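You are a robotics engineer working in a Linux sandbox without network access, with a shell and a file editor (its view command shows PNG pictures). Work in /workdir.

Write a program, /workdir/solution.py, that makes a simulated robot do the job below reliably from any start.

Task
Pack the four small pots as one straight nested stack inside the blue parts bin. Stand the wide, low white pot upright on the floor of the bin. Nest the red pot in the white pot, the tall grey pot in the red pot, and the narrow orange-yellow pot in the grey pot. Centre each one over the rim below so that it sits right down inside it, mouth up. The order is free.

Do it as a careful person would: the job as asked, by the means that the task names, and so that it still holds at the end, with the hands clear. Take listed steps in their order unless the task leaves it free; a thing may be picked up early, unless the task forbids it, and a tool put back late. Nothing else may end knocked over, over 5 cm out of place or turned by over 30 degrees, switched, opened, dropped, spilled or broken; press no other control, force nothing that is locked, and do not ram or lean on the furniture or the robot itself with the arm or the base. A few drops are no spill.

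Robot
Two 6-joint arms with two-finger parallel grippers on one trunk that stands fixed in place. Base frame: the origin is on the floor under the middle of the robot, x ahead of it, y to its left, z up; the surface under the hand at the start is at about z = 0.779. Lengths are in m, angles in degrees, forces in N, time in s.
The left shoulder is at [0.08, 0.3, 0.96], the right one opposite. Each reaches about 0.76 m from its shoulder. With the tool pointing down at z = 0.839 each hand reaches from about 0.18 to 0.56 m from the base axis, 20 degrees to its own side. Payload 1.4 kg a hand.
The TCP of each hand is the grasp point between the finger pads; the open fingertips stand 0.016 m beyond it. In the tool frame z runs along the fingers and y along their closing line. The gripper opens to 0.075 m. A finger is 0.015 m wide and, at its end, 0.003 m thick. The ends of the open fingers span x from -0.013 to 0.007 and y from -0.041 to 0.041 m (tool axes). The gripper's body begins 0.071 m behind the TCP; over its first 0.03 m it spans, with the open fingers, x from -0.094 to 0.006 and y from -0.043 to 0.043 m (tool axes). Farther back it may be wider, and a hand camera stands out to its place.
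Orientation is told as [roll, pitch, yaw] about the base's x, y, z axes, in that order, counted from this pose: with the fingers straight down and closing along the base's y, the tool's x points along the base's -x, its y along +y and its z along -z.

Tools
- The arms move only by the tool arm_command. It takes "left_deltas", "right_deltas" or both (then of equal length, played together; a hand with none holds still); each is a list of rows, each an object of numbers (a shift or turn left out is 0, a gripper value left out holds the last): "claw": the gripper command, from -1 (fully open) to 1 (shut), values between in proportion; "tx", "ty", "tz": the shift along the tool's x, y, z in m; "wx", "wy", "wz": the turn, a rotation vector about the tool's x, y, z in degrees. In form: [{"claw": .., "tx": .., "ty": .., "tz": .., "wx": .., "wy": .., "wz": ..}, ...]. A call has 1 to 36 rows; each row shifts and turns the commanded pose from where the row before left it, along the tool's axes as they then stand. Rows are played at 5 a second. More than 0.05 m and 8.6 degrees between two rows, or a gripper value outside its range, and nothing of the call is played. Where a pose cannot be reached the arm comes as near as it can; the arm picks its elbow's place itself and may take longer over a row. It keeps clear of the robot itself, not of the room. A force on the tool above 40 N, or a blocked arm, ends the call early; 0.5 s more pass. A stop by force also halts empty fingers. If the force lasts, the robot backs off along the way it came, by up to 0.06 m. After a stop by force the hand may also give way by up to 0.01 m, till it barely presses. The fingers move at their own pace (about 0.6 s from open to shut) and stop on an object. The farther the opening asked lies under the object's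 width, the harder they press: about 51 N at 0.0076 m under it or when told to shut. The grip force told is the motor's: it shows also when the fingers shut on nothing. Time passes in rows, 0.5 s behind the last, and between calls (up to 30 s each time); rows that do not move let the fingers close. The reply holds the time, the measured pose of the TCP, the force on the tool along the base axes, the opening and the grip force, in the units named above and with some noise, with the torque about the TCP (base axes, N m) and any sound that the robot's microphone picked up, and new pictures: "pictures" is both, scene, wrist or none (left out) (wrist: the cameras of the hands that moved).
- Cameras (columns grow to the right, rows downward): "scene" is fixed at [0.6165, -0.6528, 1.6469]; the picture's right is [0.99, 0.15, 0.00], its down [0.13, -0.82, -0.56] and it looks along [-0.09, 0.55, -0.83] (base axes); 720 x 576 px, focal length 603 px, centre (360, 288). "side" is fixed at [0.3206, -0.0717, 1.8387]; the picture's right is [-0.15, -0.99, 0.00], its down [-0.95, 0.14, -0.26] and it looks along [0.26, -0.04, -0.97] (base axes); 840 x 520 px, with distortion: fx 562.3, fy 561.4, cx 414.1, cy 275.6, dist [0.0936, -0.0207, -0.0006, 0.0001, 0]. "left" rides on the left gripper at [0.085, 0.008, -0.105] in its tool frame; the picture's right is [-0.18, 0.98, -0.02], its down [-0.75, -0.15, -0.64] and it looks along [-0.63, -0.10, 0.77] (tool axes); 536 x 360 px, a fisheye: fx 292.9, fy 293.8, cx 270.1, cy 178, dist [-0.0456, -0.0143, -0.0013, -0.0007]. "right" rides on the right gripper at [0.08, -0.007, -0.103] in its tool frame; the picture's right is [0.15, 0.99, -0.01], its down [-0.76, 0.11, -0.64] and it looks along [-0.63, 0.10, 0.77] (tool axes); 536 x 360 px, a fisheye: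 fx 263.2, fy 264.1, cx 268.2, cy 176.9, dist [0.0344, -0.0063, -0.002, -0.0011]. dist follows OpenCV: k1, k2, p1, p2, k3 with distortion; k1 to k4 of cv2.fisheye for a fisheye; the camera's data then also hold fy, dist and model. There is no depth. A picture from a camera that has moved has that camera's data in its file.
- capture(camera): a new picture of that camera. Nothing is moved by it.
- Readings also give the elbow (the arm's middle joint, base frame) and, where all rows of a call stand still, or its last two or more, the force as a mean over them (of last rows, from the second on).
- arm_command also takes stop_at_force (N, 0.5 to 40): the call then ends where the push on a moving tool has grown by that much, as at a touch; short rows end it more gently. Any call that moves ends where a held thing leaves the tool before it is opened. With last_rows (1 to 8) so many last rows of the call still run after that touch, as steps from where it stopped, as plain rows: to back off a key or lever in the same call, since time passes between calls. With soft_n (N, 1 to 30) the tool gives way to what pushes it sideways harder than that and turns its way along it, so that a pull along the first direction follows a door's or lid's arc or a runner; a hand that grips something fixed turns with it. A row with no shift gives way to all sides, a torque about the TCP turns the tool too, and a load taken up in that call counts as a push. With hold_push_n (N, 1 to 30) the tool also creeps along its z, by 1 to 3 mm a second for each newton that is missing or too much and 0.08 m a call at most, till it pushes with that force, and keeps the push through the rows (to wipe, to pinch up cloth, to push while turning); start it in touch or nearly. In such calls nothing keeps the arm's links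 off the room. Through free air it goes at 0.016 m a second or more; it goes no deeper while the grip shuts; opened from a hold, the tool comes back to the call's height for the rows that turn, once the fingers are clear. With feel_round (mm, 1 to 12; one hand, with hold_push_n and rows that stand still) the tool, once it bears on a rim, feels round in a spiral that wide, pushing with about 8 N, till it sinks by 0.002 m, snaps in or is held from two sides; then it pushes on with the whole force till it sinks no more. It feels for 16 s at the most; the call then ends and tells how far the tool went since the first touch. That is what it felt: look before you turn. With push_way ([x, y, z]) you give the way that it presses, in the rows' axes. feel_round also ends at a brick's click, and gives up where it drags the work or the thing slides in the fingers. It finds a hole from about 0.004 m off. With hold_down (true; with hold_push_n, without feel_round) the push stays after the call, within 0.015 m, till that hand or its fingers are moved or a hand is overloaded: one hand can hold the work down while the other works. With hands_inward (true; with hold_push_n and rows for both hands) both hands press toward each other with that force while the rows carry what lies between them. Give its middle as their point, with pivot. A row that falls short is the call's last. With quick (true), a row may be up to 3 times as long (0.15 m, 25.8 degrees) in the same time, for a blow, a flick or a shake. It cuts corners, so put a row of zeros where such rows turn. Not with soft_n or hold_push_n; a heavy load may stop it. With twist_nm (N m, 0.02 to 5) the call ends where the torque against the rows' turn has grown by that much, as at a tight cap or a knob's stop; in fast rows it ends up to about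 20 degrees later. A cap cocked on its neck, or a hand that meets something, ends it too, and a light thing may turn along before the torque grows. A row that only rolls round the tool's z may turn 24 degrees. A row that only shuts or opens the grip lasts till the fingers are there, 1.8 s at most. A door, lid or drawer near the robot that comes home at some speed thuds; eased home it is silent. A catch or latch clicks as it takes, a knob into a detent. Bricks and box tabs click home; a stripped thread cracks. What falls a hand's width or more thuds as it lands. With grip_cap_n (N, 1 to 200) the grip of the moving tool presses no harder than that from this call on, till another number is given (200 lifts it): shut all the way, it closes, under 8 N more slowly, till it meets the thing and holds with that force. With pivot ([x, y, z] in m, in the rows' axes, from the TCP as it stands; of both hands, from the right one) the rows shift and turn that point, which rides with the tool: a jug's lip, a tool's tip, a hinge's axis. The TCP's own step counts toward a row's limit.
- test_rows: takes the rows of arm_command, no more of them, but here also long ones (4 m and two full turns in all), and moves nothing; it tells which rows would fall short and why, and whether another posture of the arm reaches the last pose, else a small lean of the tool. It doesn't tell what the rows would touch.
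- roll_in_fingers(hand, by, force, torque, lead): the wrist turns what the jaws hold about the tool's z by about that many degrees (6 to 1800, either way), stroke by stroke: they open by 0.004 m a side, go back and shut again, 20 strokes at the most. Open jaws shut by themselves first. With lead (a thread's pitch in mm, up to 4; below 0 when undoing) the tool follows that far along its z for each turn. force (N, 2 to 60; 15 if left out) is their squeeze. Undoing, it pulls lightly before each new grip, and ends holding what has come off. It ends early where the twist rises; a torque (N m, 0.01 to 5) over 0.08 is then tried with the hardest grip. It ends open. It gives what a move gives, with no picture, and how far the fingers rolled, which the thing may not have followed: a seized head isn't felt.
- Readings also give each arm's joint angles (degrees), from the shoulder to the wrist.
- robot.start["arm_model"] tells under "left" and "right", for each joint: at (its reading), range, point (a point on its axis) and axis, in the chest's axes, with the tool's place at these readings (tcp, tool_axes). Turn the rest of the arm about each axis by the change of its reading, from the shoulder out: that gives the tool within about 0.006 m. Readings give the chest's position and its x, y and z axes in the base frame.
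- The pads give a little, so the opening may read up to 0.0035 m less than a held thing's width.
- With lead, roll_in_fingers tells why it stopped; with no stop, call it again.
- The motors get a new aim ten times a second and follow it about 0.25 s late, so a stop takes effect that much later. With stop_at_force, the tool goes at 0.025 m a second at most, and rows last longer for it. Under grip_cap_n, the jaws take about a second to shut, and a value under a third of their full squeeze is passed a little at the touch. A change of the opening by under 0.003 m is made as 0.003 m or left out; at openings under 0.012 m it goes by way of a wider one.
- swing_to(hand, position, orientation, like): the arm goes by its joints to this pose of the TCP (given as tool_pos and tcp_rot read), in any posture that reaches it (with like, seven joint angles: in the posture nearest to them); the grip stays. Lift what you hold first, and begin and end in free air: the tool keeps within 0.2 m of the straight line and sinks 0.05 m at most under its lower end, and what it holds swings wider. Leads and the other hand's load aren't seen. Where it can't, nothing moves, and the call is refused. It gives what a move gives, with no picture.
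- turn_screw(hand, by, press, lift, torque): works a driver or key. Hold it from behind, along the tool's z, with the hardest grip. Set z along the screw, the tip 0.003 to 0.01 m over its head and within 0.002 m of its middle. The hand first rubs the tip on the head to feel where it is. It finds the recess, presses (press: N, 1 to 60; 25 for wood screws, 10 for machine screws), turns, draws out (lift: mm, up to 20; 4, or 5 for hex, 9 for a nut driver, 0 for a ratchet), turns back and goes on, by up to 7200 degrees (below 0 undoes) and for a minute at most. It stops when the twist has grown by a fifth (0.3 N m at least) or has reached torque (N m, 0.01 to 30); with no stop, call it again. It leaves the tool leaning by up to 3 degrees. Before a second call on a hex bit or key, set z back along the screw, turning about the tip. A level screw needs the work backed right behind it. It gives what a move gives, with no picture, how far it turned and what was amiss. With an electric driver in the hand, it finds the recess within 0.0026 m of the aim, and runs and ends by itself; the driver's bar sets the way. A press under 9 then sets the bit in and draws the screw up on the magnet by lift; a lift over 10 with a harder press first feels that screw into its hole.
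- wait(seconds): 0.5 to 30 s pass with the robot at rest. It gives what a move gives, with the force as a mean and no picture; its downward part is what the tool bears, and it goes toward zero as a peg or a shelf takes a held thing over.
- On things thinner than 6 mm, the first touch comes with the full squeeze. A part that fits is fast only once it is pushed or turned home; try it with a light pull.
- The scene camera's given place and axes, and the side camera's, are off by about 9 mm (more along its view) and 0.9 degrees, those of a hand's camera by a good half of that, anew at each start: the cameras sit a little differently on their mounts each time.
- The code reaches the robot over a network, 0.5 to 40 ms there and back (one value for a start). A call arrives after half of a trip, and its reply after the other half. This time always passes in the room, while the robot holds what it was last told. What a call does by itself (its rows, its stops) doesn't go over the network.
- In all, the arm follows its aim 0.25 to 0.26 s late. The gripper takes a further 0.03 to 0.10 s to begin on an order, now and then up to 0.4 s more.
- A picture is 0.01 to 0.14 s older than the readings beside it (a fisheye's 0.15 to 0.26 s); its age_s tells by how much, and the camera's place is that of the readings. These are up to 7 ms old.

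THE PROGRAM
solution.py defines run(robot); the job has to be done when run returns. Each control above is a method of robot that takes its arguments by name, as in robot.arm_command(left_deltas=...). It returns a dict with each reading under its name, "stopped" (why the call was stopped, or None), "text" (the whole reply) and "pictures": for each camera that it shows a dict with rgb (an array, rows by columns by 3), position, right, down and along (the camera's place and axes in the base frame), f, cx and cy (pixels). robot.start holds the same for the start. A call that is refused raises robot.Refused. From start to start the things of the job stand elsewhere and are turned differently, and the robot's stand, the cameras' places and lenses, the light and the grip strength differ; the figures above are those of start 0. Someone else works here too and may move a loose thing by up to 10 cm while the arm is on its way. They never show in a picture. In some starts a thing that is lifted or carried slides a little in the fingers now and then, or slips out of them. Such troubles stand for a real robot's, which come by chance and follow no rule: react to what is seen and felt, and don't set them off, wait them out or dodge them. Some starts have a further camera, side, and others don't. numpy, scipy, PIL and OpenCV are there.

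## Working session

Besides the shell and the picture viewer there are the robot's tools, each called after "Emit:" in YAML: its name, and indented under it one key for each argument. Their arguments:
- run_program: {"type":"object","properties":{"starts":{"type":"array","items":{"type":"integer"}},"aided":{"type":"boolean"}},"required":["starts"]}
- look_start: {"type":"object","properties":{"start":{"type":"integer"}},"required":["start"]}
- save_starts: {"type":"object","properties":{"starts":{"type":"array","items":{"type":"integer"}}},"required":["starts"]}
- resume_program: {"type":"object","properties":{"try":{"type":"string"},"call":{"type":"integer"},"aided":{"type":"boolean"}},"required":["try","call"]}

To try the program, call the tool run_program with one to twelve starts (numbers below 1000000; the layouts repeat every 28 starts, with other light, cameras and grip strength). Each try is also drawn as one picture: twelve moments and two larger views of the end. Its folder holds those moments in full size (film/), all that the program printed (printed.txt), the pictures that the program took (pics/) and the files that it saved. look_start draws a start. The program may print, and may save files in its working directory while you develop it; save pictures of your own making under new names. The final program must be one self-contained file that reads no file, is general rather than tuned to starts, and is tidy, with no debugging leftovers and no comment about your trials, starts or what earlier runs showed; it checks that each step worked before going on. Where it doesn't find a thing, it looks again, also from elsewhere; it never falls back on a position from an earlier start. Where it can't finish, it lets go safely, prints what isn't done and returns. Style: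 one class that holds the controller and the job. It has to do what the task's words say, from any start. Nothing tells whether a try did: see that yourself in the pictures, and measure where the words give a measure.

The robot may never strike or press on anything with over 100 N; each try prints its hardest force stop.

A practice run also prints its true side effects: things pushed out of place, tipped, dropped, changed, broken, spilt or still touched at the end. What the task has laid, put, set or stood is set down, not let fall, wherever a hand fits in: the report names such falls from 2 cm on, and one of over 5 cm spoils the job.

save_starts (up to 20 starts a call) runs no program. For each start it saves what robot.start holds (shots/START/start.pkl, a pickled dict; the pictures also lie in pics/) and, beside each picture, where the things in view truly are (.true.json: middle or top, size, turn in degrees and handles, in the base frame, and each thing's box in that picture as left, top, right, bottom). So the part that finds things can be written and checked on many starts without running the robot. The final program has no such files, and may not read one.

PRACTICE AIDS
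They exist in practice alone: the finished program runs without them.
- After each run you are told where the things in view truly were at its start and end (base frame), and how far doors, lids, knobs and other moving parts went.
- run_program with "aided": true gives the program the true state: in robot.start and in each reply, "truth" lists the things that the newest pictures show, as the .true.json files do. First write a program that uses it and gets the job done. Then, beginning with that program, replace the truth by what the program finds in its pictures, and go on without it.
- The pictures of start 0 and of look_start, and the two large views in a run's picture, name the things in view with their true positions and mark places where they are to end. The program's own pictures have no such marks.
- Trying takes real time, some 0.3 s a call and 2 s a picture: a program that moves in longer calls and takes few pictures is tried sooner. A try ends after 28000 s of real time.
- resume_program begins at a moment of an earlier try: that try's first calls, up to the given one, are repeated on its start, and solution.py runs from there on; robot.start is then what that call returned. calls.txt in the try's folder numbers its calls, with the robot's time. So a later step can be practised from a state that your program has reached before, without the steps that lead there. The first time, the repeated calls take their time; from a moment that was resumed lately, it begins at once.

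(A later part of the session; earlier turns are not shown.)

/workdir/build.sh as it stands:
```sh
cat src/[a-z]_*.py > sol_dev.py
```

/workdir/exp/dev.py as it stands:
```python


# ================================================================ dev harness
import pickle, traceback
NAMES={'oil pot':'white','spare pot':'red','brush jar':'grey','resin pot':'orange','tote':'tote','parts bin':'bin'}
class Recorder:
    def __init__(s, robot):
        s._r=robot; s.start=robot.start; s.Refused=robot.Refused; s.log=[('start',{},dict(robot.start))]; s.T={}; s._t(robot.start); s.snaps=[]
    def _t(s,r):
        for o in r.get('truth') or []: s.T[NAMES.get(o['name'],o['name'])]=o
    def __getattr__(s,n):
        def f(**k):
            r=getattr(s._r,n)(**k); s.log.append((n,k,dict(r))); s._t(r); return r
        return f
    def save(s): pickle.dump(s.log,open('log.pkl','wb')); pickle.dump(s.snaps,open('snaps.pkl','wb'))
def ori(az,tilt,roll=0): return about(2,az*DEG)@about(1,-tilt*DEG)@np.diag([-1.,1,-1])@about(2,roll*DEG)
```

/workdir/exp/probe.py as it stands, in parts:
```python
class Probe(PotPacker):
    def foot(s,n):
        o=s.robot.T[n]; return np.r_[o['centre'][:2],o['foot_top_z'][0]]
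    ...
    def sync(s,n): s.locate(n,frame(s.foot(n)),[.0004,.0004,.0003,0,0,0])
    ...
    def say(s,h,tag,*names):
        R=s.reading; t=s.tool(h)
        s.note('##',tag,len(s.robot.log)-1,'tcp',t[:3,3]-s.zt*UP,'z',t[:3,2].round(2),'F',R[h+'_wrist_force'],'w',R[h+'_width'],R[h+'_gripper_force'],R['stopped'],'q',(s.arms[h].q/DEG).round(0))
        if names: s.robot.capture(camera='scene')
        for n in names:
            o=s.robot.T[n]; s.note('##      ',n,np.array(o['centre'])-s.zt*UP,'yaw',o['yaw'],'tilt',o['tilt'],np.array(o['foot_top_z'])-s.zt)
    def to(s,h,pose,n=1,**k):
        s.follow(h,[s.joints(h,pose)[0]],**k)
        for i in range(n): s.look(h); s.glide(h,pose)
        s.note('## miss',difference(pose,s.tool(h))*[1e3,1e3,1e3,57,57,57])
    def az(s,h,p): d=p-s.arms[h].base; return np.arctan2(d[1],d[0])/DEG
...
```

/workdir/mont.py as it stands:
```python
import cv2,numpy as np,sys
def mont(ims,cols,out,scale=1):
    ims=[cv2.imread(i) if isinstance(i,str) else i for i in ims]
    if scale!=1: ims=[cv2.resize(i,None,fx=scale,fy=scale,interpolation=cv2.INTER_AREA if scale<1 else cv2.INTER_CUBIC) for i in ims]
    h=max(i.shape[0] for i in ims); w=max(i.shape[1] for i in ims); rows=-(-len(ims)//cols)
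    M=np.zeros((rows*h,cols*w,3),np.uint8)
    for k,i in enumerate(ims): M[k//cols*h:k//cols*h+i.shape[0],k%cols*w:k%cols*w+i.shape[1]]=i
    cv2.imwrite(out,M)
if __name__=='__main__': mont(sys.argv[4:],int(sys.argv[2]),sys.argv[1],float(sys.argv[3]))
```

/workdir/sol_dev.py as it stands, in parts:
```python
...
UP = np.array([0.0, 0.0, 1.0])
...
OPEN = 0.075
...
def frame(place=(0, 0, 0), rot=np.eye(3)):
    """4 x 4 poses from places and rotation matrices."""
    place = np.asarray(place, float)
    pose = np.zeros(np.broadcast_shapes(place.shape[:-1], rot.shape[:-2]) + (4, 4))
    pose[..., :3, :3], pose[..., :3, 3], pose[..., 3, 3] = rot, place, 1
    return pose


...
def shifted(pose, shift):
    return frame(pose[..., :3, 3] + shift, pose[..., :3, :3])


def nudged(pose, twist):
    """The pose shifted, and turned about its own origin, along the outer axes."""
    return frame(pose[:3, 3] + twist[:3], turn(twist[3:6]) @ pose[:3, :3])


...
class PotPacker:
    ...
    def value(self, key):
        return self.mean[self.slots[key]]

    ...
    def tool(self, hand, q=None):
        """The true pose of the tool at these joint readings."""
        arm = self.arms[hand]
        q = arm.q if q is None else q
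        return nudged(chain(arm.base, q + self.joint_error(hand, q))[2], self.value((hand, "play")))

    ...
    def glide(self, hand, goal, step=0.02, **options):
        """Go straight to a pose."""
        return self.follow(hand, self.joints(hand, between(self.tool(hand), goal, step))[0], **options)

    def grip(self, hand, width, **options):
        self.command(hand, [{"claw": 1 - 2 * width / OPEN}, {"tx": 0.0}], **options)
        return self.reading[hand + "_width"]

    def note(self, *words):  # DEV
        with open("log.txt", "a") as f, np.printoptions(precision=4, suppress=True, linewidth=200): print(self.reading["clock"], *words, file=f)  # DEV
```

View /workdir/v/m.png

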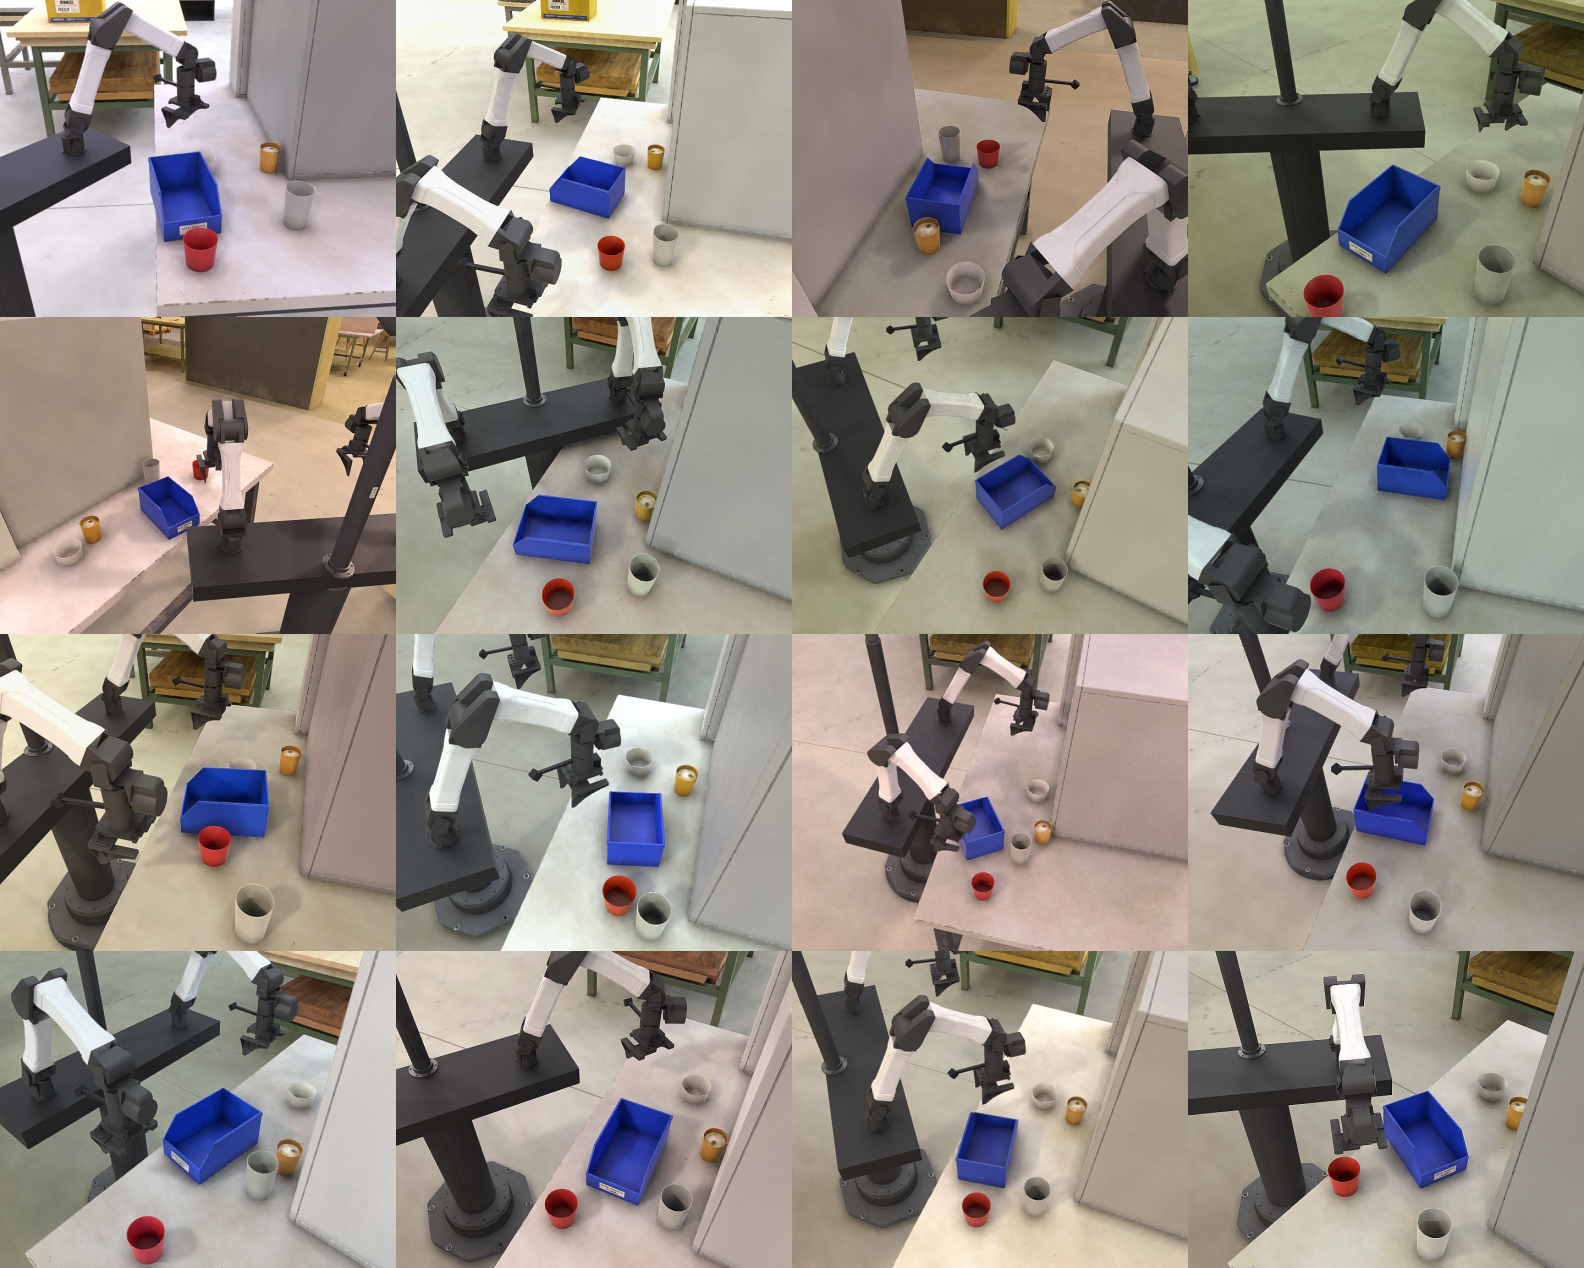

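```bash
cd /workdir && cat > exp/p1.py <<'E'
def job(s):
    h='left'; o=s.foot('orange'); az=s.az(h,o); R=ori(az,16,0)
    s.to(h,frame(o+.17*UP,ori(az,35,0)))
    s.to(h,frame(o+.11*UP,R),2); s.say(h,'over orange','orange')
    s.grip(h,0.0)
    s.glide(h,frame(o+.06*UP,R),.004,stop_at_force=14); s.say(h,'poke','orange'); s.robot.capture(camera=h)
    s.glide(h,shifted(s.tool(h),.002*UP))
    s.grip(h,OPEN); s.say(h,'open inside','orange'); s.robot.capture(camera=h)
    p=s.tool(h); s.glide(h,shifted(p,.03*UP),.005); s.say(h,'lift inside','orange'); s.robot.capture(camera=h)
    s.glide(h,p,.005); s.grip(h,.03); s.glide(h,frame(o+.12*UP,R)); s.grip(h,OPEN); s.say(h,'out','orange'); s.sync('orange'); o=s.foot('orange')
    s.to(h,frame(o+.11*UP,R),2)
    for z in(.088,.07,.045):
        s.glide(h,frame(o+z*UP,R),.005,stop_at_force=14); s.grip(h,0); s.say(h,'outside %.3f'%z,'orange'); s.robot.capture(camera=h); s.grip(h,OPEN)
    s.glide(h,frame(o+.12*UP,R)); s.sync('orange'); o=s.foot('orange')
    R=ori(az,65,0); s.to(h,frame(o+.11*UP,R),2)
    for z in(.02,.045,.072):
        s.glide(h,frame(o+z*UP,R),.005,stop_at_force=14); s.grip(h,0); s.say(h,'outside65 %.3f'%z,'orange'); s.robot.capture(camera=h)
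        if z<.07: s.grip(h,OPEN)
    s.glide(h,frame(o+.24*UP,R)); s.say(h,'lifted','orange'); del s.things['orange']
    g=s.foot('grey'); R=ori(s.az(h,g),65,0)
    s.to(h,frame(g+.23*UP,R),1); s.say(h,'over grey','orange','grey')
    for z in (.2,.19,.19):
        d=g-s.foot('orange'); t=s.tool(h); d[2]=s.zt+z-t[2,3]; s.glide(h,shifted(t,d),.005); s.say(h,'centre','orange','grey')
    s.robot.capture(camera=h)
    t=s.tool(h)
    for z in(.015,.03,.045,.06,.08):
        ok=s.glide(h,shifted(t,-z*UP),.004,stop_at_force=14); s.say(h,'in','orange','grey'); s.robot.capture(camera=h)
        if not ok: break
    s.grip(h,OPEN); s.say(h,'released','orange','grey'); s.glide(h,t); s.say(h,'end','orange','grey'); s.robot.capture(camera=h)
E
sh build.sh && cat sol_dev.py exp/dev.py exp/probe.py exp/p1.py > solution.py && python3 -c "import solution"
```

```text
(no output)
```

Emit:
run_program:
  starts: [7]
  aided: true

```text
start 7: the program ran to its end; ended at 92 s after 95 calls; force stops 0; side effects: resin pot tipped; picture: runs/006_start7/film.png
truly, at the start (base frame, m): oil pot middle [0.138, 0.827, 0.801], turned 116.0 degrees; tote top [0.316, 0.492, 0.78], turned -59.0 degrees; spare pot middle [0.594, 0.337, 0.811], turned -169.0 degrees; brush jar middle [0.556, 0.561, 0.831], turned 84.0 degrees; resin pot middle [0.225, 0.767, 0.816], turned -3.0 degrees; parts bin middle [0.316, 0.492, 0.831], turned -59.0 degrees
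truly, at the end (base frame, m): oil pot middle [0.138, 0.827, 0.801], turned 116.0 degrees; tote top [0.316, 0.492, 0.78], turned -59.0 degrees; spare pot middle [0.594, 0.337, 0.811], turned -169.0 degrees; brush jar middle [0.556, 0.561, 0.831], turned 84.0 degrees; resin pot middle [0.561, 0.562, 0.915], turned -61.0 degrees; parts bin middle [0.316, 0.492, 0.831], turned -59.0 degrees
```

```bash
cd /workdir && cat runs/006_start7/log.txt | cut -c1-200 | grep -v ' fit '
```

```text
12.9 ## miss [-0.5491  0.2703  2.8683  0.2288  0.0267 -0.198 ]
16.4 ## miss [-1.6468 -0.2083  0.876  -0.1263 -0.0542 -0.2132]
16.4 ## over orange 14 tcp [0.2266 0.7672 0.1091] z [ 0.09  0.26 -0.96] F [-1.0, -0.7, 0.0] w 0.075 0.1 None q [68. 50. 53. 64. -3. -1.]
16.4 ##       orange [0.225 0.767 0.04 ] yaw -3.0 tilt 0 [0.   0.08]
21.0 ## poke 17 tcp [0.2245 0.7686 0.0624] z [ 0.09  0.26 -0.96] F [-1.1, -3.3, 1.1] w 0.0 37.9 None q [68. 52. 61. 55. -2.  0.]
21.0 ##       orange [0.225 0.767 0.04 ] yaw -3.0 tilt 0 [0.   0.08]
27.7 ## open inside 21 tcp [0.2244 0.7694 0.065 ] z [ 0.09  0.26 -0.96] F [-3.2, -9.1, -1.4] w 0.0258 0.1 None q [68. 52. 60. 55. -2.  0.]
27.7 ##       orange [0.227 0.77  0.041] yaw -6.0 tilt 2 [0.    0.082]
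29.9 ## lift inside 24 tcp [0.2246 0.7681 0.0951] z [ 0.09  0.26 -0.96] F [3.0, 6.7, -0.4] w 0.026 0.1 None q [69. 51. 55. 61. -2.  0.]
29.9 ##       orange [0.227 0.77  0.07 ] yaw -6.0 tilt 2 [0.029 0.111]
40.1 ## out 30 tcp [0.227  0.7646 0.1193] z [ 0.09  0.25 -0.96] F [-1.3, -3.2, -1.3] w 0.0264 0.0 None q [68. 50. 51. 67. -2. -0.]
40.1 ##       orange [0.226 0.767 0.094] yaw -5.0 tilt 2 [0.052 0.135]
44.4 ## miss [-0.0283 -0.8059 -2.7072 -0.5139 -0.1946 -0.0301]
45.4 STOPPED stopped in row 3 (left hand): the force on the tool changed by as much as was asked; the commanded pose now lies on the row's line, as far along as the tool got
46.8 ## outside 0.088 38 tcp [0.2265 0.7669 0.1611] z [ 0.09  0.27 -0.96] F [-1.0, -3.3, -1.5] w 0.0 41.6 None q [68. 51. 40. 76. -2. -0.]
46.8 ##       orange [0.182 0.698 0.03 ] yaw -28.0 tilt 87 [-0.017  0.076]
49.3 STOPPED stopped in row 3 (left hand): the force on the tool changed by as much as was asked; the commanded pose now lies on the row's line, as far along as the tool got
50.6 ## outside 0.070 43 tcp [0.2273 0.7668 0.1521] z [ 0.1   0.27 -0.96] F [1.3, 4.4, 0.2] w 0.0 36.1 None q [68. 50. 43. 73. -2.  0.]
50.6 ##       orange [0.182 0.698 0.03 ] yaw -28.0 tilt 87 [-0.017  0.076]
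53.2 STOPPED stopped in row 4 (left hand): the force on the tool changed by as much as was asked; the commanded pose now lies on the row's line, as far along as the tool got
54.5 ## outside 0.045 48 tcp [0.2268 0.7664 0.1429] z [ 0.1   0.27 -0.96] F [0.9, 2.7, 0.2] w 0.0 42.1 None q [68. 49. 47. 70. -2.  0.]
54.5 ##       orange [0.182 0.698 0.03 ] yaw -28.0 tilt 87 [-0.017  0.076]
61.6 ## miss [-0.7199 -2.3197 -2.2574 -0.1937 -0.0342 -0.0491]
65.6 STOPPED stopped in row 15 (left hand): the force on the tool changed by as much as was asked; the commanded pose now lies on the row's line, as far along as the tool got
67.2 ## outside65 0.020 59 tcp [0.1841 0.6962 0.0373] z [ 0.3   0.85 -0.43] F [-0.6, 0.3, 0.6] w 0.0597 55.0 None q [ 72.  27. 147. -54.   1.   2.]
67.2 ##       orange [0.183 0.698 0.031] yaw -20.0 tilt 87 [-0.016  0.077]
69.5 STOPPED stopped in row 2 (left hand): the force on the tool changed by as much as was asked; the commanded pose now lies on the row's line, as far along as the tool got
71.2 ## outside65 0.045 64 tcp [0.1836 0.6964 0.0379] z [ 0.3   0.85 -0.43] F [0.1, 0.2, 1.8] w 0.0592 55.3 None q [ 72.  27. 147. -55.   1.   2.]
71.2 ##       orange [0.182 0.697 0.03 ] yaw -20.0 tilt 87 [-0.017  0.076]
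75.2 ## outside65 0.072 69 tcp [0.182  0.6968 0.0538] z [ 0.3   0.85 -0.42] F [-0.6, -0.6, -0.2] w 0.0498 54.5 None q [ 72.  23. 147. -50.   1.   2.]
75.2 ##       orange [0.181 0.697 0.03 ] yaw -19.0 tilt 87 [-0.017  0.076]
77.8 ## lifted 72 tcp [0.181  0.6973 0.2217] z [ 0.3   0.85 -0.43] F [0.8, -0.7, -2.6] w 0.0498 54.6 None q [ 72.  -8. 129.  -2.   1.   2.]
77.8 ##       orange [0.176 0.699 0.199] yaw -19.0 tilt 87 [0.152 0.246]
81.9 ## miss [ 0.304  -2.0209 -0.9231  0.0774  0.1664 -0.3181]
81.9 ## over grey 76 tcp [0.5557 0.563  0.2309] z [ 0.8   0.43 -0.42] F [-1.3, -0.8, 1.1] w 0.0498 54.5 None q [26. 22. 94.  2. -2.  0.]
81.9 ##       orange [0.55  0.552 0.212] yaw -63.0 tilt 89 [0.167 0.258]
81.9 ##       grey [0.556 0.561 0.055] yaw 84.0 tilt 0 [0.   0.11]
84.1 ## centre 78 tcp [0.5606 0.5715 0.2003] z [ 0.8   0.42 -0.42] F [-0.6, 0.0, 1.5] w 0.0498 54.5 None q [27. 26. 95. -3. -1.  1.]
84.1 ##       orange [0.556 0.561 0.182] yaw -63.0 tilt 89 [0.136 0.227]
84.1 ##       grey [0.556 0.561 0.055] yaw 84.0 tilt 0 [0.   0.11]
85.5 ## centre 80 tcp [0.5607 0.572  0.1904] z [ 0.8   0.42 -0.42] F [0.0, -0.1, 2.0] w 0.0496 54.0 None q [27. 27. 97. -5. -1.  1.]
85.5 ##       orange [0.556 0.561 0.172] yaw -63.0 tilt 89 [0.126 0.217]
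85.5 ##       grey [0.556 0.561 0.055] yaw 84.0 tilt 0 [0.   0.11]
86.4 ## centre 82 tcp [0.5603 0.5715 0.189 ] z [ 0.8   0.42 -0.42] F [-0.3, -1.7, 2.2] w 0.0496 54.5 None q [27. 27. 97. -5. -1.  1.]
86.4 ##       orange [0.555 0.561 0.17 ] yaw -63.0 tilt 89 [0.125 0.216]
86.4 ##       grey [0.556 0.561 0.055] yaw 84.0 tilt 0 [0.   0.11]
88.0 ## in 85 tcp [0.5606 0.572  0.1745] z [ 0.8   0.42 -0.42] F [0.5, -0.2, 1.8] w 0.0479 54.6 None q [27. 28. 99. -8. -1.  1.]
88.0 ##       orange [0.555 0.561 0.152] yaw -62.0 tilt 89 [0.107 0.198]
88.0 ##       grey [0.556 0.561 0.055] yaw 84.0 tilt 0 [0.   0.11]
89.6 STOPPED stopped in row 5 (left hand): the held thing left the tool; the commanded pose is now the measured one
89.6 ## in 88 tcp [0.567  0.5756 0.1729] z [ 0.82  0.43 -0.37] F [-2.4, -1.4, 2.0] w 0.0 0.1 stopped in row 5 (left hand): the held thing left the tool; the commanded pose is now the measured one q [ 
89.6 ##       orange [0.561 0.562 0.139] yaw -61.0 tilt 87 [0.092 0.186]
89.6 ##       grey [0.556 0.561 0.055] yaw 84.0 tilt 0 [0.   0.11]
91.0 ## released 91 tcp [0.568  0.5756 0.1746] z [ 0.82  0.43 -0.36] F [-1.7, -0.1, -0.5] w 0.075 0.0 None q [ 27.  29. 100. -15.  -1.   1.]
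91.0 ##       orange [0.561 0.562 0.139] yaw -61.0 tilt 87 [0.092 0.186]
91.0 ##       grey [0.556 0.561 0.055] yaw 84.0 tilt 0 [0.   0.11]
91.9 ## end 93 tcp [0.5594 0.5715 0.1851] z [ 0.8   0.42 -0.43] F [-2.8, -1.3, -2.7] w 0.075 0.0 None q [27. 27. 97. -5. -1.  1.]
91.9 ##       orange [0.561 0.562 0.139] yaw -61.0 tilt 87 [0.092 0.186]
91.9 ##       grey [0.556 0.561 0.055] yaw 84.0 tilt 0 [0.   0.11]
```

```bash
cd /workdir && ls runs/006_start7/pics | grep left.png | tr '\n' ' ' && python3 mont.py v/m.png 3 1 $(ls runs/006_start7/pics/*left.png | sed -n '5,8p;13,14p;17,19p') && python3 - <<'E'
import pickle
L=pickle.load(open('runs/006_start7/log.pkl','rb'))
for i in (21,28,30,38): print(i,L[i][1],L[i][2]['text'][:600],'\n')
E
```

```text
000_left.png 003_left.png 010_left.png 013_left.png 015_left.png 021_left.png 026_left.png 029_left.png 037_left.png 039_left.png 045_left.png 050_left.png 055_left.png 059_left.png 062_left.png 068_left.png 073_left.png 078_left.png 082_left.png 091_left.png 094_left.png 097_left.png 102_left.png 21 {'left_deltas': [{'claw': -1.0}, {'tx': 0.0}]} clock: 27.7
left_tool_pos: [0.2319, 0.7559, 0.8419]
left_tcp_rot: [2.5, -12.7, 68.1]
left_wrist_force: [-3.2, -9.1, -1.4]
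left_mean force: [-0.1, -0.65, -0.4]
left_torque: [0.07, -0.01, 0.05]
left_width: 0.0258
left_gripper_force: 0.1
left_joint angles: [-68.5, 51.9, 0.0, 60.3, 55.1, 92.4, -0.4]
left_elbow: [0.1429, 0.512, 1.1231]
right_tool_pos: [0.2758, -0.2998, 1.0124]
right_tcp_rot: [0.1, -40.5, -0.3]
right_wrist_force: [0.3, 0.8, 2.8]
right_mean force: [0.96, 0.9, 2.51]
right_torque: [-0.04, 0.11, -0.05]
right_width: 0.075
right_gripper_force: 0.0
right_joint angles: [0.0, -40.4, 0.0, 129 

28 {'left_deltas': [{'claw': 0.19999999999999996}, {'tx': 0.0}]} clock: 33.0
left_tool_pos: [0.2312, 0.7588, 0.8417]
left_tcp_rot: [2.8, -13.4, 68.1]
left_wrist_force: [-1.4, -3.7, 0.4]
left_mean force: [-1.02, -3.19, 1.02]
left_torque: [0.1, -0.08, 0.01]
left_width: 0.026
left_gripper_force: 0.1
left_joint angles: [-68.6, 51.8, 0.0, 60.7, 54.2, 92.7, -0.5]
left_elbow: [0.1428, 0.5118, 1.123]
right_tool_pos: [0.2758, -0.2998, 1.0124]
right_tcp_rot: [0.1, -40.5, -0.3]
right_wrist_force: [1.4, 1.7, 2.2]
right_mean force: [0.94, 0.77, 2.5]
right_torque: [-0.04, 0.09, -0.02]
right_width: 0.075
right_gripper_force: 0.0
right_joint angles: [0.0, -40.4, 0.0, 129.8 

30 {'left_deltas': [{'claw': -1.0}, {'tx': 0.0}]} clock: 40.1
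left_tool_pos: [0.2329, 0.7509, 0.8958]
left_tcp_rot: [2.1, -12.1, 68.6]
left_wrist_force: [-1.3, -3.2, -1.3]
left_mean force: [1.26, 2.82, -0.97]
left_torque: [-0.03, 0.04, -0.04]
left_width: 0.0264
left_gripper_force: 0.0
left_joint angles: [-68.3, 50.5, 0.0, 50.6, 66.8, 92.2, 0.3]
left_elbow: [0.1431, 0.5082, 1.128]
right_tool_pos: [0.2758, -0.2999, 1.0124]
right_tcp_rot: [0.1, -40.5, -0.3]
right_wrist_force: [1.2, 0.2, 2.8]
right_mean force: [1.07, 0.79, 2.31]
right_torque: [-0.03, 0.04, 0.0]
right_width: 0.075
right_gripper_force: 0.2
right_joint angles: [0.0, -40.4, 0.0, 129. 

38 {'left_deltas': [{'claw': 1.0}, {'tx': 0.0}]} clock: 46.8
left_tool_pos: [0.2328, 0.7513, 0.9384]
left_tcp_rot: [2.3, -13.1, 68.3]
left_wrist_force: [-1.0, -3.3, -1.5]
left_mean force: [-0.72, -2.01, -1.15]
left_torque: [0.02, -0.02, 0.0]
left_width: 0.0
left_gripper_force: 41.6
left_joint angles: [-68.3, 51.1, 0.0, 39.7, 76.1, 92.3, 0.0]
left_elbow: [0.1439, 0.51, 1.1259]
right_tool_pos: [0.2758, -0.2998, 1.0123]
right_tcp_rot: [0.1, -40.4, -0.3]
right_wrist_force: [0.0, 1.0, -0.3]
right_mean force: [0.23, 0.3, -0.05]
right_torque: [-0.04, 0.0, 0.0]
right_width: 0.075
right_gripper_force: 0.1
right_joint angles: [0.1, -40.4, 0.0, 129.7,  
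```

View /workdir/v/m.png

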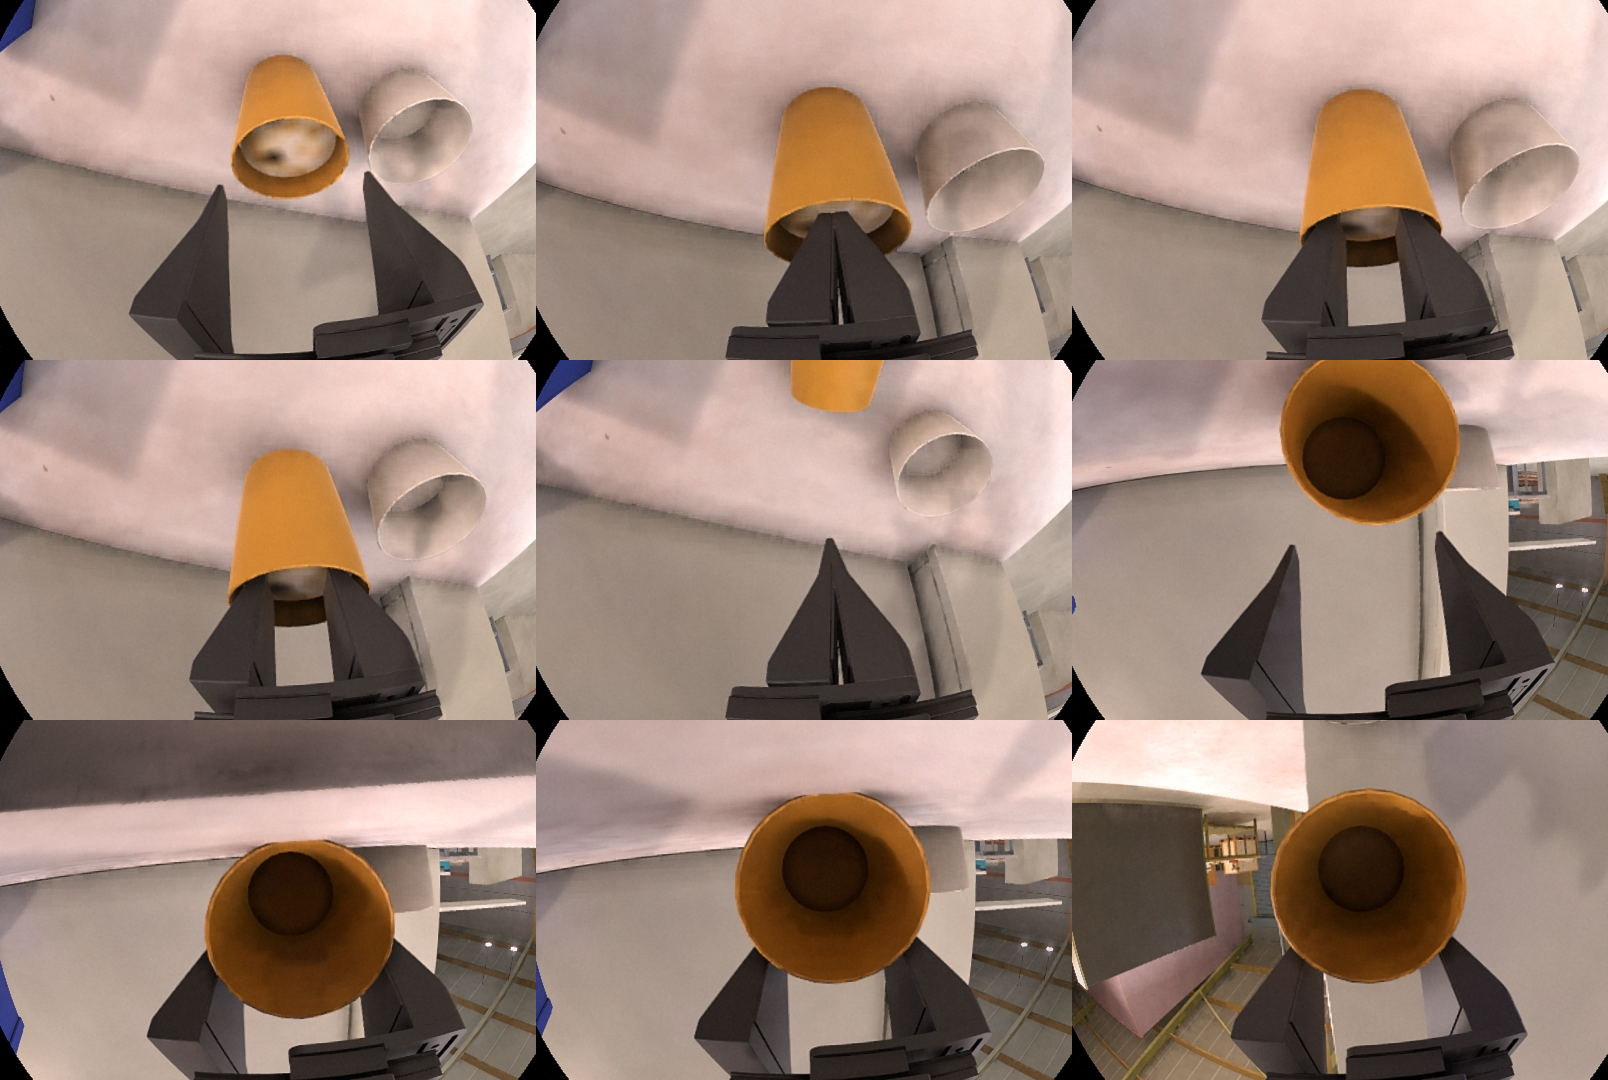

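```bash
cd /workdir && cat > exp/p1.py <<'E'
def job(s):
    h='left'; o=s.foot('orange'); az=s.az(h,o); R=ori(az,16,0)
    s.note('## mount',nudged(s.arms[h].mount,s.value((h,'mount')))[:3,3])
    s.to(h,frame(o+.17*UP,ori(az,35,0)))
    for tilt,z in((16,.083),(45,.081)):
        R=ori(az,tilt,0); c=o+z*UP-R[:,2]*[1,1,0]*.006
        s.to(h,frame(c+.025*UP,R),2,width=.03); s.say(h,'over orange','orange')
        s.glide(h,frame(c,R),.004,stop_at_force=14)
        s.grip(h,.06); s.say(h,'open inside','orange'); s.robot.capture(camera=h)
        p=s.tool(h); s.glide(h,shifted(p,.02*UP),.005); s.say(h,'lift inside','orange'); s.robot.wait(seconds=10); s.say(h,'wait','orange')
        s.glide(h,p,.005); s.grip(h,.02); s.glide(h,frame(o+.12*UP,R)); s.grip(h,OPEN); s.say(h,'out','orange'); s.sync('orange'); o=s.foot('orange')
    R=ori(az,45,0); s.to(h,frame(o+.11*UP,R),2)
    for z in(.078,.05,.02):
        s.glide(h,frame(o+z*UP-R[:,2]*[1,1,0]*.01,R),.005,stop_at_force=14); s.grip(h,0); s.say(h,'outside45 %.3f'%z,'orange'); s.grip(h,OPEN)
    s.glide(h,frame(o+.11*UP,R)); s.sync('orange'); o=s.foot('orange'); R=ori(az,65,0); s.to(h,frame(o+.10*UP,R),2)
    s.glide(h,frame(o+.075*UP,R),.005,stop_at_force=14); s.grip(h,0); s.say(h,'outside65','orange'); s.robot.capture(camera=h)
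    s.glide(h,frame(o+.24*UP,R)); s.say(h,'lifted','orange'); del s.things['orange']
    g=s.foot('grey'); R=ori(s.az(h,g),65,0)
    s.to(h,frame(g+.23*UP,R),1); s.say(h,'over grey','orange','grey')
    for z in (.2,.195,.195):
        d=g-s.foot('orange'); t=s.tool(h); d[2]=s.zt+z-t[2,3]; s.glide(h,shifted(t,d),.005); s.say(h,'centre','orange','grey')
    s.robot.capture(camera=h)
    t=s.tool(h)
    for z in(.015,.03,.045,.06,.08):
        ok=s.glide(h,shifted(t,-z*UP),.004,stop_at_force=14); s.say(h,'in','orange','grey'); s.robot.capture(camera=h)
        if not ok: break
    s.grip(h,OPEN); s.say(h,'released','orange','grey'); s.glide(h,t); s.say(h,'end','orange','grey'); s.robot.capture(camera=h)
E
sh build.sh && cat sol_dev.py exp/dev.py exp/probe.py exp/p1.py > solution.py && python3 -c "import solution"
```

```text
(no output)
```

Emit:
run_program:
  starts: [7]
  aided: true

```text
start 7: the program ran to its end; ended at 120 s after 107 calls; force stops 0; side effects: none; picture: runs/007_start7/film.png
truly, at the start (base frame, m): oil pot middle [0.138, 0.827, 0.801], turned 116.0 degrees; tote top [0.316, 0.492, 0.78], turned -59.0 degrees; spare pot middle [0.594, 0.337, 0.811], turned -169.0 degrees; brush jar middle [0.556, 0.561, 0.831], turned 84.0 degrees; resin pot middle [0.225, 0.767, 0.816], turned -3.0 degrees; parts bin middle [0.316, 0.492, 0.831], turned -59.0 degrees
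truly, at the end (base frame, m): oil pot middle [0.138, 0.827, 0.801], turned 116.0 degrees; tote top [0.32, 0.493, 0.78], turned -58.0 degrees; spare pot middle [0.594, 0.337, 0.811], turned -169.0 degrees; brush jar middle [0.578, 0.573, 0.831], turned 84.0 degrees; resin pot middle [0.577, 0.573, 0.856], turned -117.0 degrees; parts bin middle [0.32, 0.493, 0.831], turned -58.0 degrees
```

```bash
cd /workdir && cat runs/007_start7/log.txt | cut -c1-170 | grep -v ' fit ';  python3 mont.py v/m.png 3 1 $(ls runs/007_start7/pics/*left.png | tail -9)
```

```text
7.2 ## mount [ 0.0872 -0.0014 -0.1001]
12.9 ## miss [-1.8845 -0.1891 -0.1424  0.2245 -0.1432  0.2957]
16.4 ## miss [ 0.7476  1.1242  5.2552  0.4937 -0.192  -0.1022]
16.4 ## over orange 14 tcp [0.2237 0.7643 0.1027] z [ 0.09  0.25 -0.96] F [2.8, 7.9, 0.9] w 0.03 0.1 None q [68. 50. 55. 63. -2. -0.]
16.4 ##       orange [0.225 0.767 0.04 ] yaw -3.0 tilt 0 [0.   0.08]
24.0 ## open inside 17 tcp [0.2253 0.7655 0.0838] z [ 0.09  0.27 -0.96] F [1.5, 3.6, 2.3] w 0.0449 0.0 None q [68. 50. 60. 57. -3. -0.]
24.0 ##       orange [0.226 0.768 0.04 ] yaw -3.0 tilt 0 [0.   0.08]
25.8 ## lift inside 20 tcp [0.2254 0.765  0.1037] z [ 0.09  0.26 -0.96] F [-0.3, -1.3, -2.4] w 0.045 0.0 None q [68. 50. 56. 62. -3. -0.]
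25.8 ##       orange [0.225 0.767 0.059] yaw -3.0 tilt 1 [0.019 0.1  ]
25.8 ## wait 22 tcp [0.2254 0.765  0.1037] z [ 0.09  0.26 -0.96] F [-0.3, -1.3, -2.4] w 0.045 0.0 None q [68. 50. 56. 62. -3. -0.]
25.8 ##       orange [0.226 0.767 0.059] yaw -3.0 tilt 0 [0.019 0.099]
41.9 ## out 27 tcp [0.2265 0.7673 0.1251] z [ 0.09  0.26 -0.96] F [-2.9, -5.9, -1.8] w 0.075 0.1 None q [68. 50. 51. 66. -2.  0.]
41.9 ##       orange [0.225 0.767 0.04 ] yaw -3.0 tilt 0 [0.   0.08]
45.8 ## miss [-0.6286 -1.1761 -2.9273 -0.3095  0.262  -0.1987]
45.8 ## over orange 33 tcp [0.2242 0.7642 0.1089] z [ 0.24  0.67 -0.7 ] F [-1.4, 0.6, 0.8] w 0.0301 0.1 None q [ 68.  25. 105.   7.  -4.   0.]
45.8 ##       orange [0.225 0.767 0.04 ] yaw -3.0 tilt 0 [0.   0.08]
53.9 ## open inside 36 tcp [0.2252 0.7665 0.0842] z [ 0.24  0.68 -0.69] F [0.3, -1.0, 3.5] w 0.0459 0.0 None q [ 68.  28. 108.   1.  -4.   1.]
53.9 ##       orange [0.227 0.769 0.041] yaw -3.0 tilt 2 [0.    0.082]
55.7 ## lift inside 39 tcp [0.2235 0.7621 0.0967] z [ 0.23  0.66 -0.71] F [-0.9, 0.2, -2.4] w 0.0459 0.1 None q [ 68.  26. 106.   6.  -4.   1.]
55.7 ##       orange [0.225 0.764 0.052] yaw -2.0 tilt 0 [0.012 0.092]
55.7 ## wait 41 tcp [0.2235 0.7621 0.0967] z [ 0.23  0.66 -0.71] F [-0.9, 0.2, -2.4] w 0.0459 0.1 None q [ 68.  26. 106.   6.  -4.   1.]
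55.7 ##       orange [0.225 0.764 0.052] yaw -3.0 tilt 1 [0.011 0.093]
71.0 ## out 46 tcp [0.2258 0.7675 0.1204] z [ 0.24  0.67 -0.7 ] F [1.2, 0.2, -2.2] w 0.0748 0.1 None q [ 68.  25. 103.  10.  -3.   0.]
71.0 ##       orange [0.203 0.739 0.04 ] yaw -75.0 tilt 0 [0.   0.08]
74.3 ## miss [-0.1669 -0.5009 -0.7441 -0.1438 -0.0116  0.0065]
77.9 ## outside45 0.078 54 tcp [0.2009 0.732  0.0786] z [ 0.23  0.67 -0.71] F [-0.4, 0.2, 1.5] w 0.0619 55.4 None q [ 70.  22. 118.  -2.  -2.   2.]
77.9 ##       orange [0.203 0.739 0.04 ] yaw -75.0 tilt 0 [0.   0.08]
82.6 ## outside45 0.050 58 tcp [0.2005 0.7319 0.0504] z [ 0.24  0.67 -0.71] F [-0.6, -0.5, 1.6] w 0.0601 55.1 None q [ 70.  26. 121.  -8.  -2.   2.]
82.6 ##       orange [0.203 0.739 0.04 ] yaw -75.0 tilt 0 [0.    0.081]
87.6 ## outside45 0.020 62 tcp [0.2015 0.7323 0.0196] z [ 0.24  0.67 -0.71] F [-0.2, -0.2, 2.4] w 0.0571 54.6 None q [ 70.  31. 122. -15.  -2.   2.]
87.6 ##       orange [0.204 0.739 0.04 ] yaw -75.0 tilt 0 [0.   0.08]
94.0 ## miss [ 0.4575 -0.3651 -0.4135  0.0255 -0.0077 -0.098 ]
97.9 ## outside65 72 tcp [0.2045 0.7384 0.0768] z [ 0.3   0.86 -0.42] F [-0.8, -0.9, 1.1] w 0.0618 54.3 None q [ 69.  24. 136. -42.  -2.   3.]
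97.9 ##       orange [0.204 0.738 0.04 ] yaw -75.0 tilt 0 [0.    0.081]
100.5 ## lifted 75 tcp [0.2051 0.7391 0.2377] z [ 0.3   0.85 -0.43] F [0.6, -0.7, -2.0] w 0.0616 54.5 None q [ 70.   1. 118.  -0.  -2.   2.]
100.5 ##       orange [0.202 0.741 0.202] yaw -74.0 tilt 1 [0.161 0.243]
104.4 ## miss [-1.603  -0.1845 -1.6181 -0.0779  0.2376  0.4307]
104.4 ## over grey 79 tcp [0.5576 0.5612 0.2316] z [ 0.81  0.42 -0.42] F [-1.3, -1.1, 0.4] w 0.0616 54.2 None q [26. 22. 94.  2. -2.  2.]
104.4 ##       orange [0.555 0.553 0.203] yaw -117.0 tilt 6 [0.158 0.248]
104.4 ##       grey [0.556 0.561 0.055] yaw 84.0 tilt 0 [0.   0.11]
106.6 ## centre 81 tcp [0.5571 0.5701 0.1999] z [ 0.8   0.42 -0.42] F [0.3, -0.3, 2.2] w 0.0616 53.3 None q [27. 25. 97. -4. -2.  2.]
106.6 ##       orange [0.555 0.561 0.172] yaw -116.0 tilt 6 [0.127 0.216]
106.6 ##       grey [0.556 0.561 0.055] yaw 84.0 tilt 0 [0.   0.11]
107.8 ## centre 83 tcp [0.558  0.5699 0.1945] z [ 0.8   0.42 -0.43] F [-0.7, -0.6, 1.5] w 0.0616 53.6 None q [27. 26. 98. -5. -2.  2.]
107.8 ##       orange [0.556 0.561 0.166] yaw -116.0 tilt 6 [0.122 0.211]
107.8 ##       grey [0.556 0.561 0.055] yaw 84.0 tilt 0 [0.   0.11]
108.7 ## centre 85 tcp [0.558  0.5699 0.1945] z [ 0.8   0.42 -0.43] F [-1.1, -1.2, -0.1] w 0.0616 53.8 None q [27. 26. 98. -5. -2.  2.]
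108.7 ##       orange [0.556 0.561 0.166] yaw -116.0 tilt 6 [0.122 0.211]
108.7 ##       grey [0.556 0.561 0.055] yaw 84.0 tilt 0 [0.   0.11]
110.4 ## in 88 tcp [0.5587 0.5696 0.1798] z [ 0.8   0.42 -0.43] F [-0.6, 0.6, 1.5] w 0.0616 53.2 None q [27. 27. 99. -8. -2.  2.]
110.4 ##       orange [0.556 0.561 0.151] yaw -116.0 tilt 6 [0.107 0.196]
110.4 ##       grey [0.556 0.561 0.055] yaw 84.0 tilt 0 [0.   0.11]
112.0 ## in 91 tcp [0.5585 0.5711 0.1679] z [ 0.8   0.43 -0.42] F [-0.2, -0.5, 2.2] w 0.0616 53.2 None q [ 27.  28. 101. -12.  -2.   2.]
112.0 ##       orange [0.557 0.562 0.14 ] yaw -116.0 tilt 7 [0.095 0.185]
112.0 ##       grey [0.559 0.563 0.055] yaw 84.0 tilt 0 [0.   0.11]
113.7 ## in 94 tcp [0.5581 0.569  0.1473] z [ 0.8   0.42 -0.43] F [-0.6, 0.1, 1.3] w 0.0616 53.8 None q [ 26.  30. 103. -15.  -2.   2.]
113.7 ##       orange [0.556 0.561 0.119] yaw -116.0 tilt 6 [0.075 0.164]
113.7 ##       grey [0.558 0.562 0.055] yaw 84.0 tilt 0 [0.   0.11]
115.3 ## in 97 tcp [0.5601 0.5716 0.1449] z [ 0.81  0.43 -0.41] F [-0.4, 0.4, 3.9] w 0.0616 53.7 None q [ 27.  30. 104. -17.  -2.   2.]
115.3 ##       orange [0.559 0.563 0.117] yaw -116.0 tilt 7 [0.072 0.163]
115.3 ##       grey [0.56  0.563 0.055] yaw 84.0 tilt 0 [0.   0.11]
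117.7 ## in 100 tcp [0.5717 0.5782 0.1552] z [ 0.84  0.44 -0.31] F [-2.0, -0.6, 9.8] w 0.0616 53.6 None q [ 27.  32. 104. -25.  -2.   2.]
117.7 ##       orange [0.574 0.572 0.13 ] yaw -116.0 tilt 13 [0.08  0.179]
117.7 ##       grey [0.578 0.573 0.055] yaw 84.0 tilt 0 [0.   0.11]
118.9 ## released 103 tcp [0.5722 0.5788 0.1558] z [ 0.84  0.44 -0.31] F [-1.7, -0.9, 9.2] w 0.0745 0.0 None q [ 27.  32. 104. -25.  -1.   2.]
118.9 ##       orange [0.577 0.573 0.08 ] yaw -117.0 tilt 1 [0.04  0.121]
118.9 ##       grey [0.578 0.573 0.055] yaw 84.0 tilt 0 [0.   0.11]
120.3 ## end 105 tcp [0.5484 0.5631 0.1464] z [ 0.74  0.39 -0.55] F [-0.3, 0.2, -2.4] w 0.0745 0.1 None q [26. 29. 97. -0. -2.  2.]
120.3 ##       orange [0.577 0.573 0.08 ] yaw -117.0 tilt 1 [0.04  0.121]
120.3 ##       grey [0.578 0.573 0.055] yaw 84.0 tilt 0 [0.   0.11]
```

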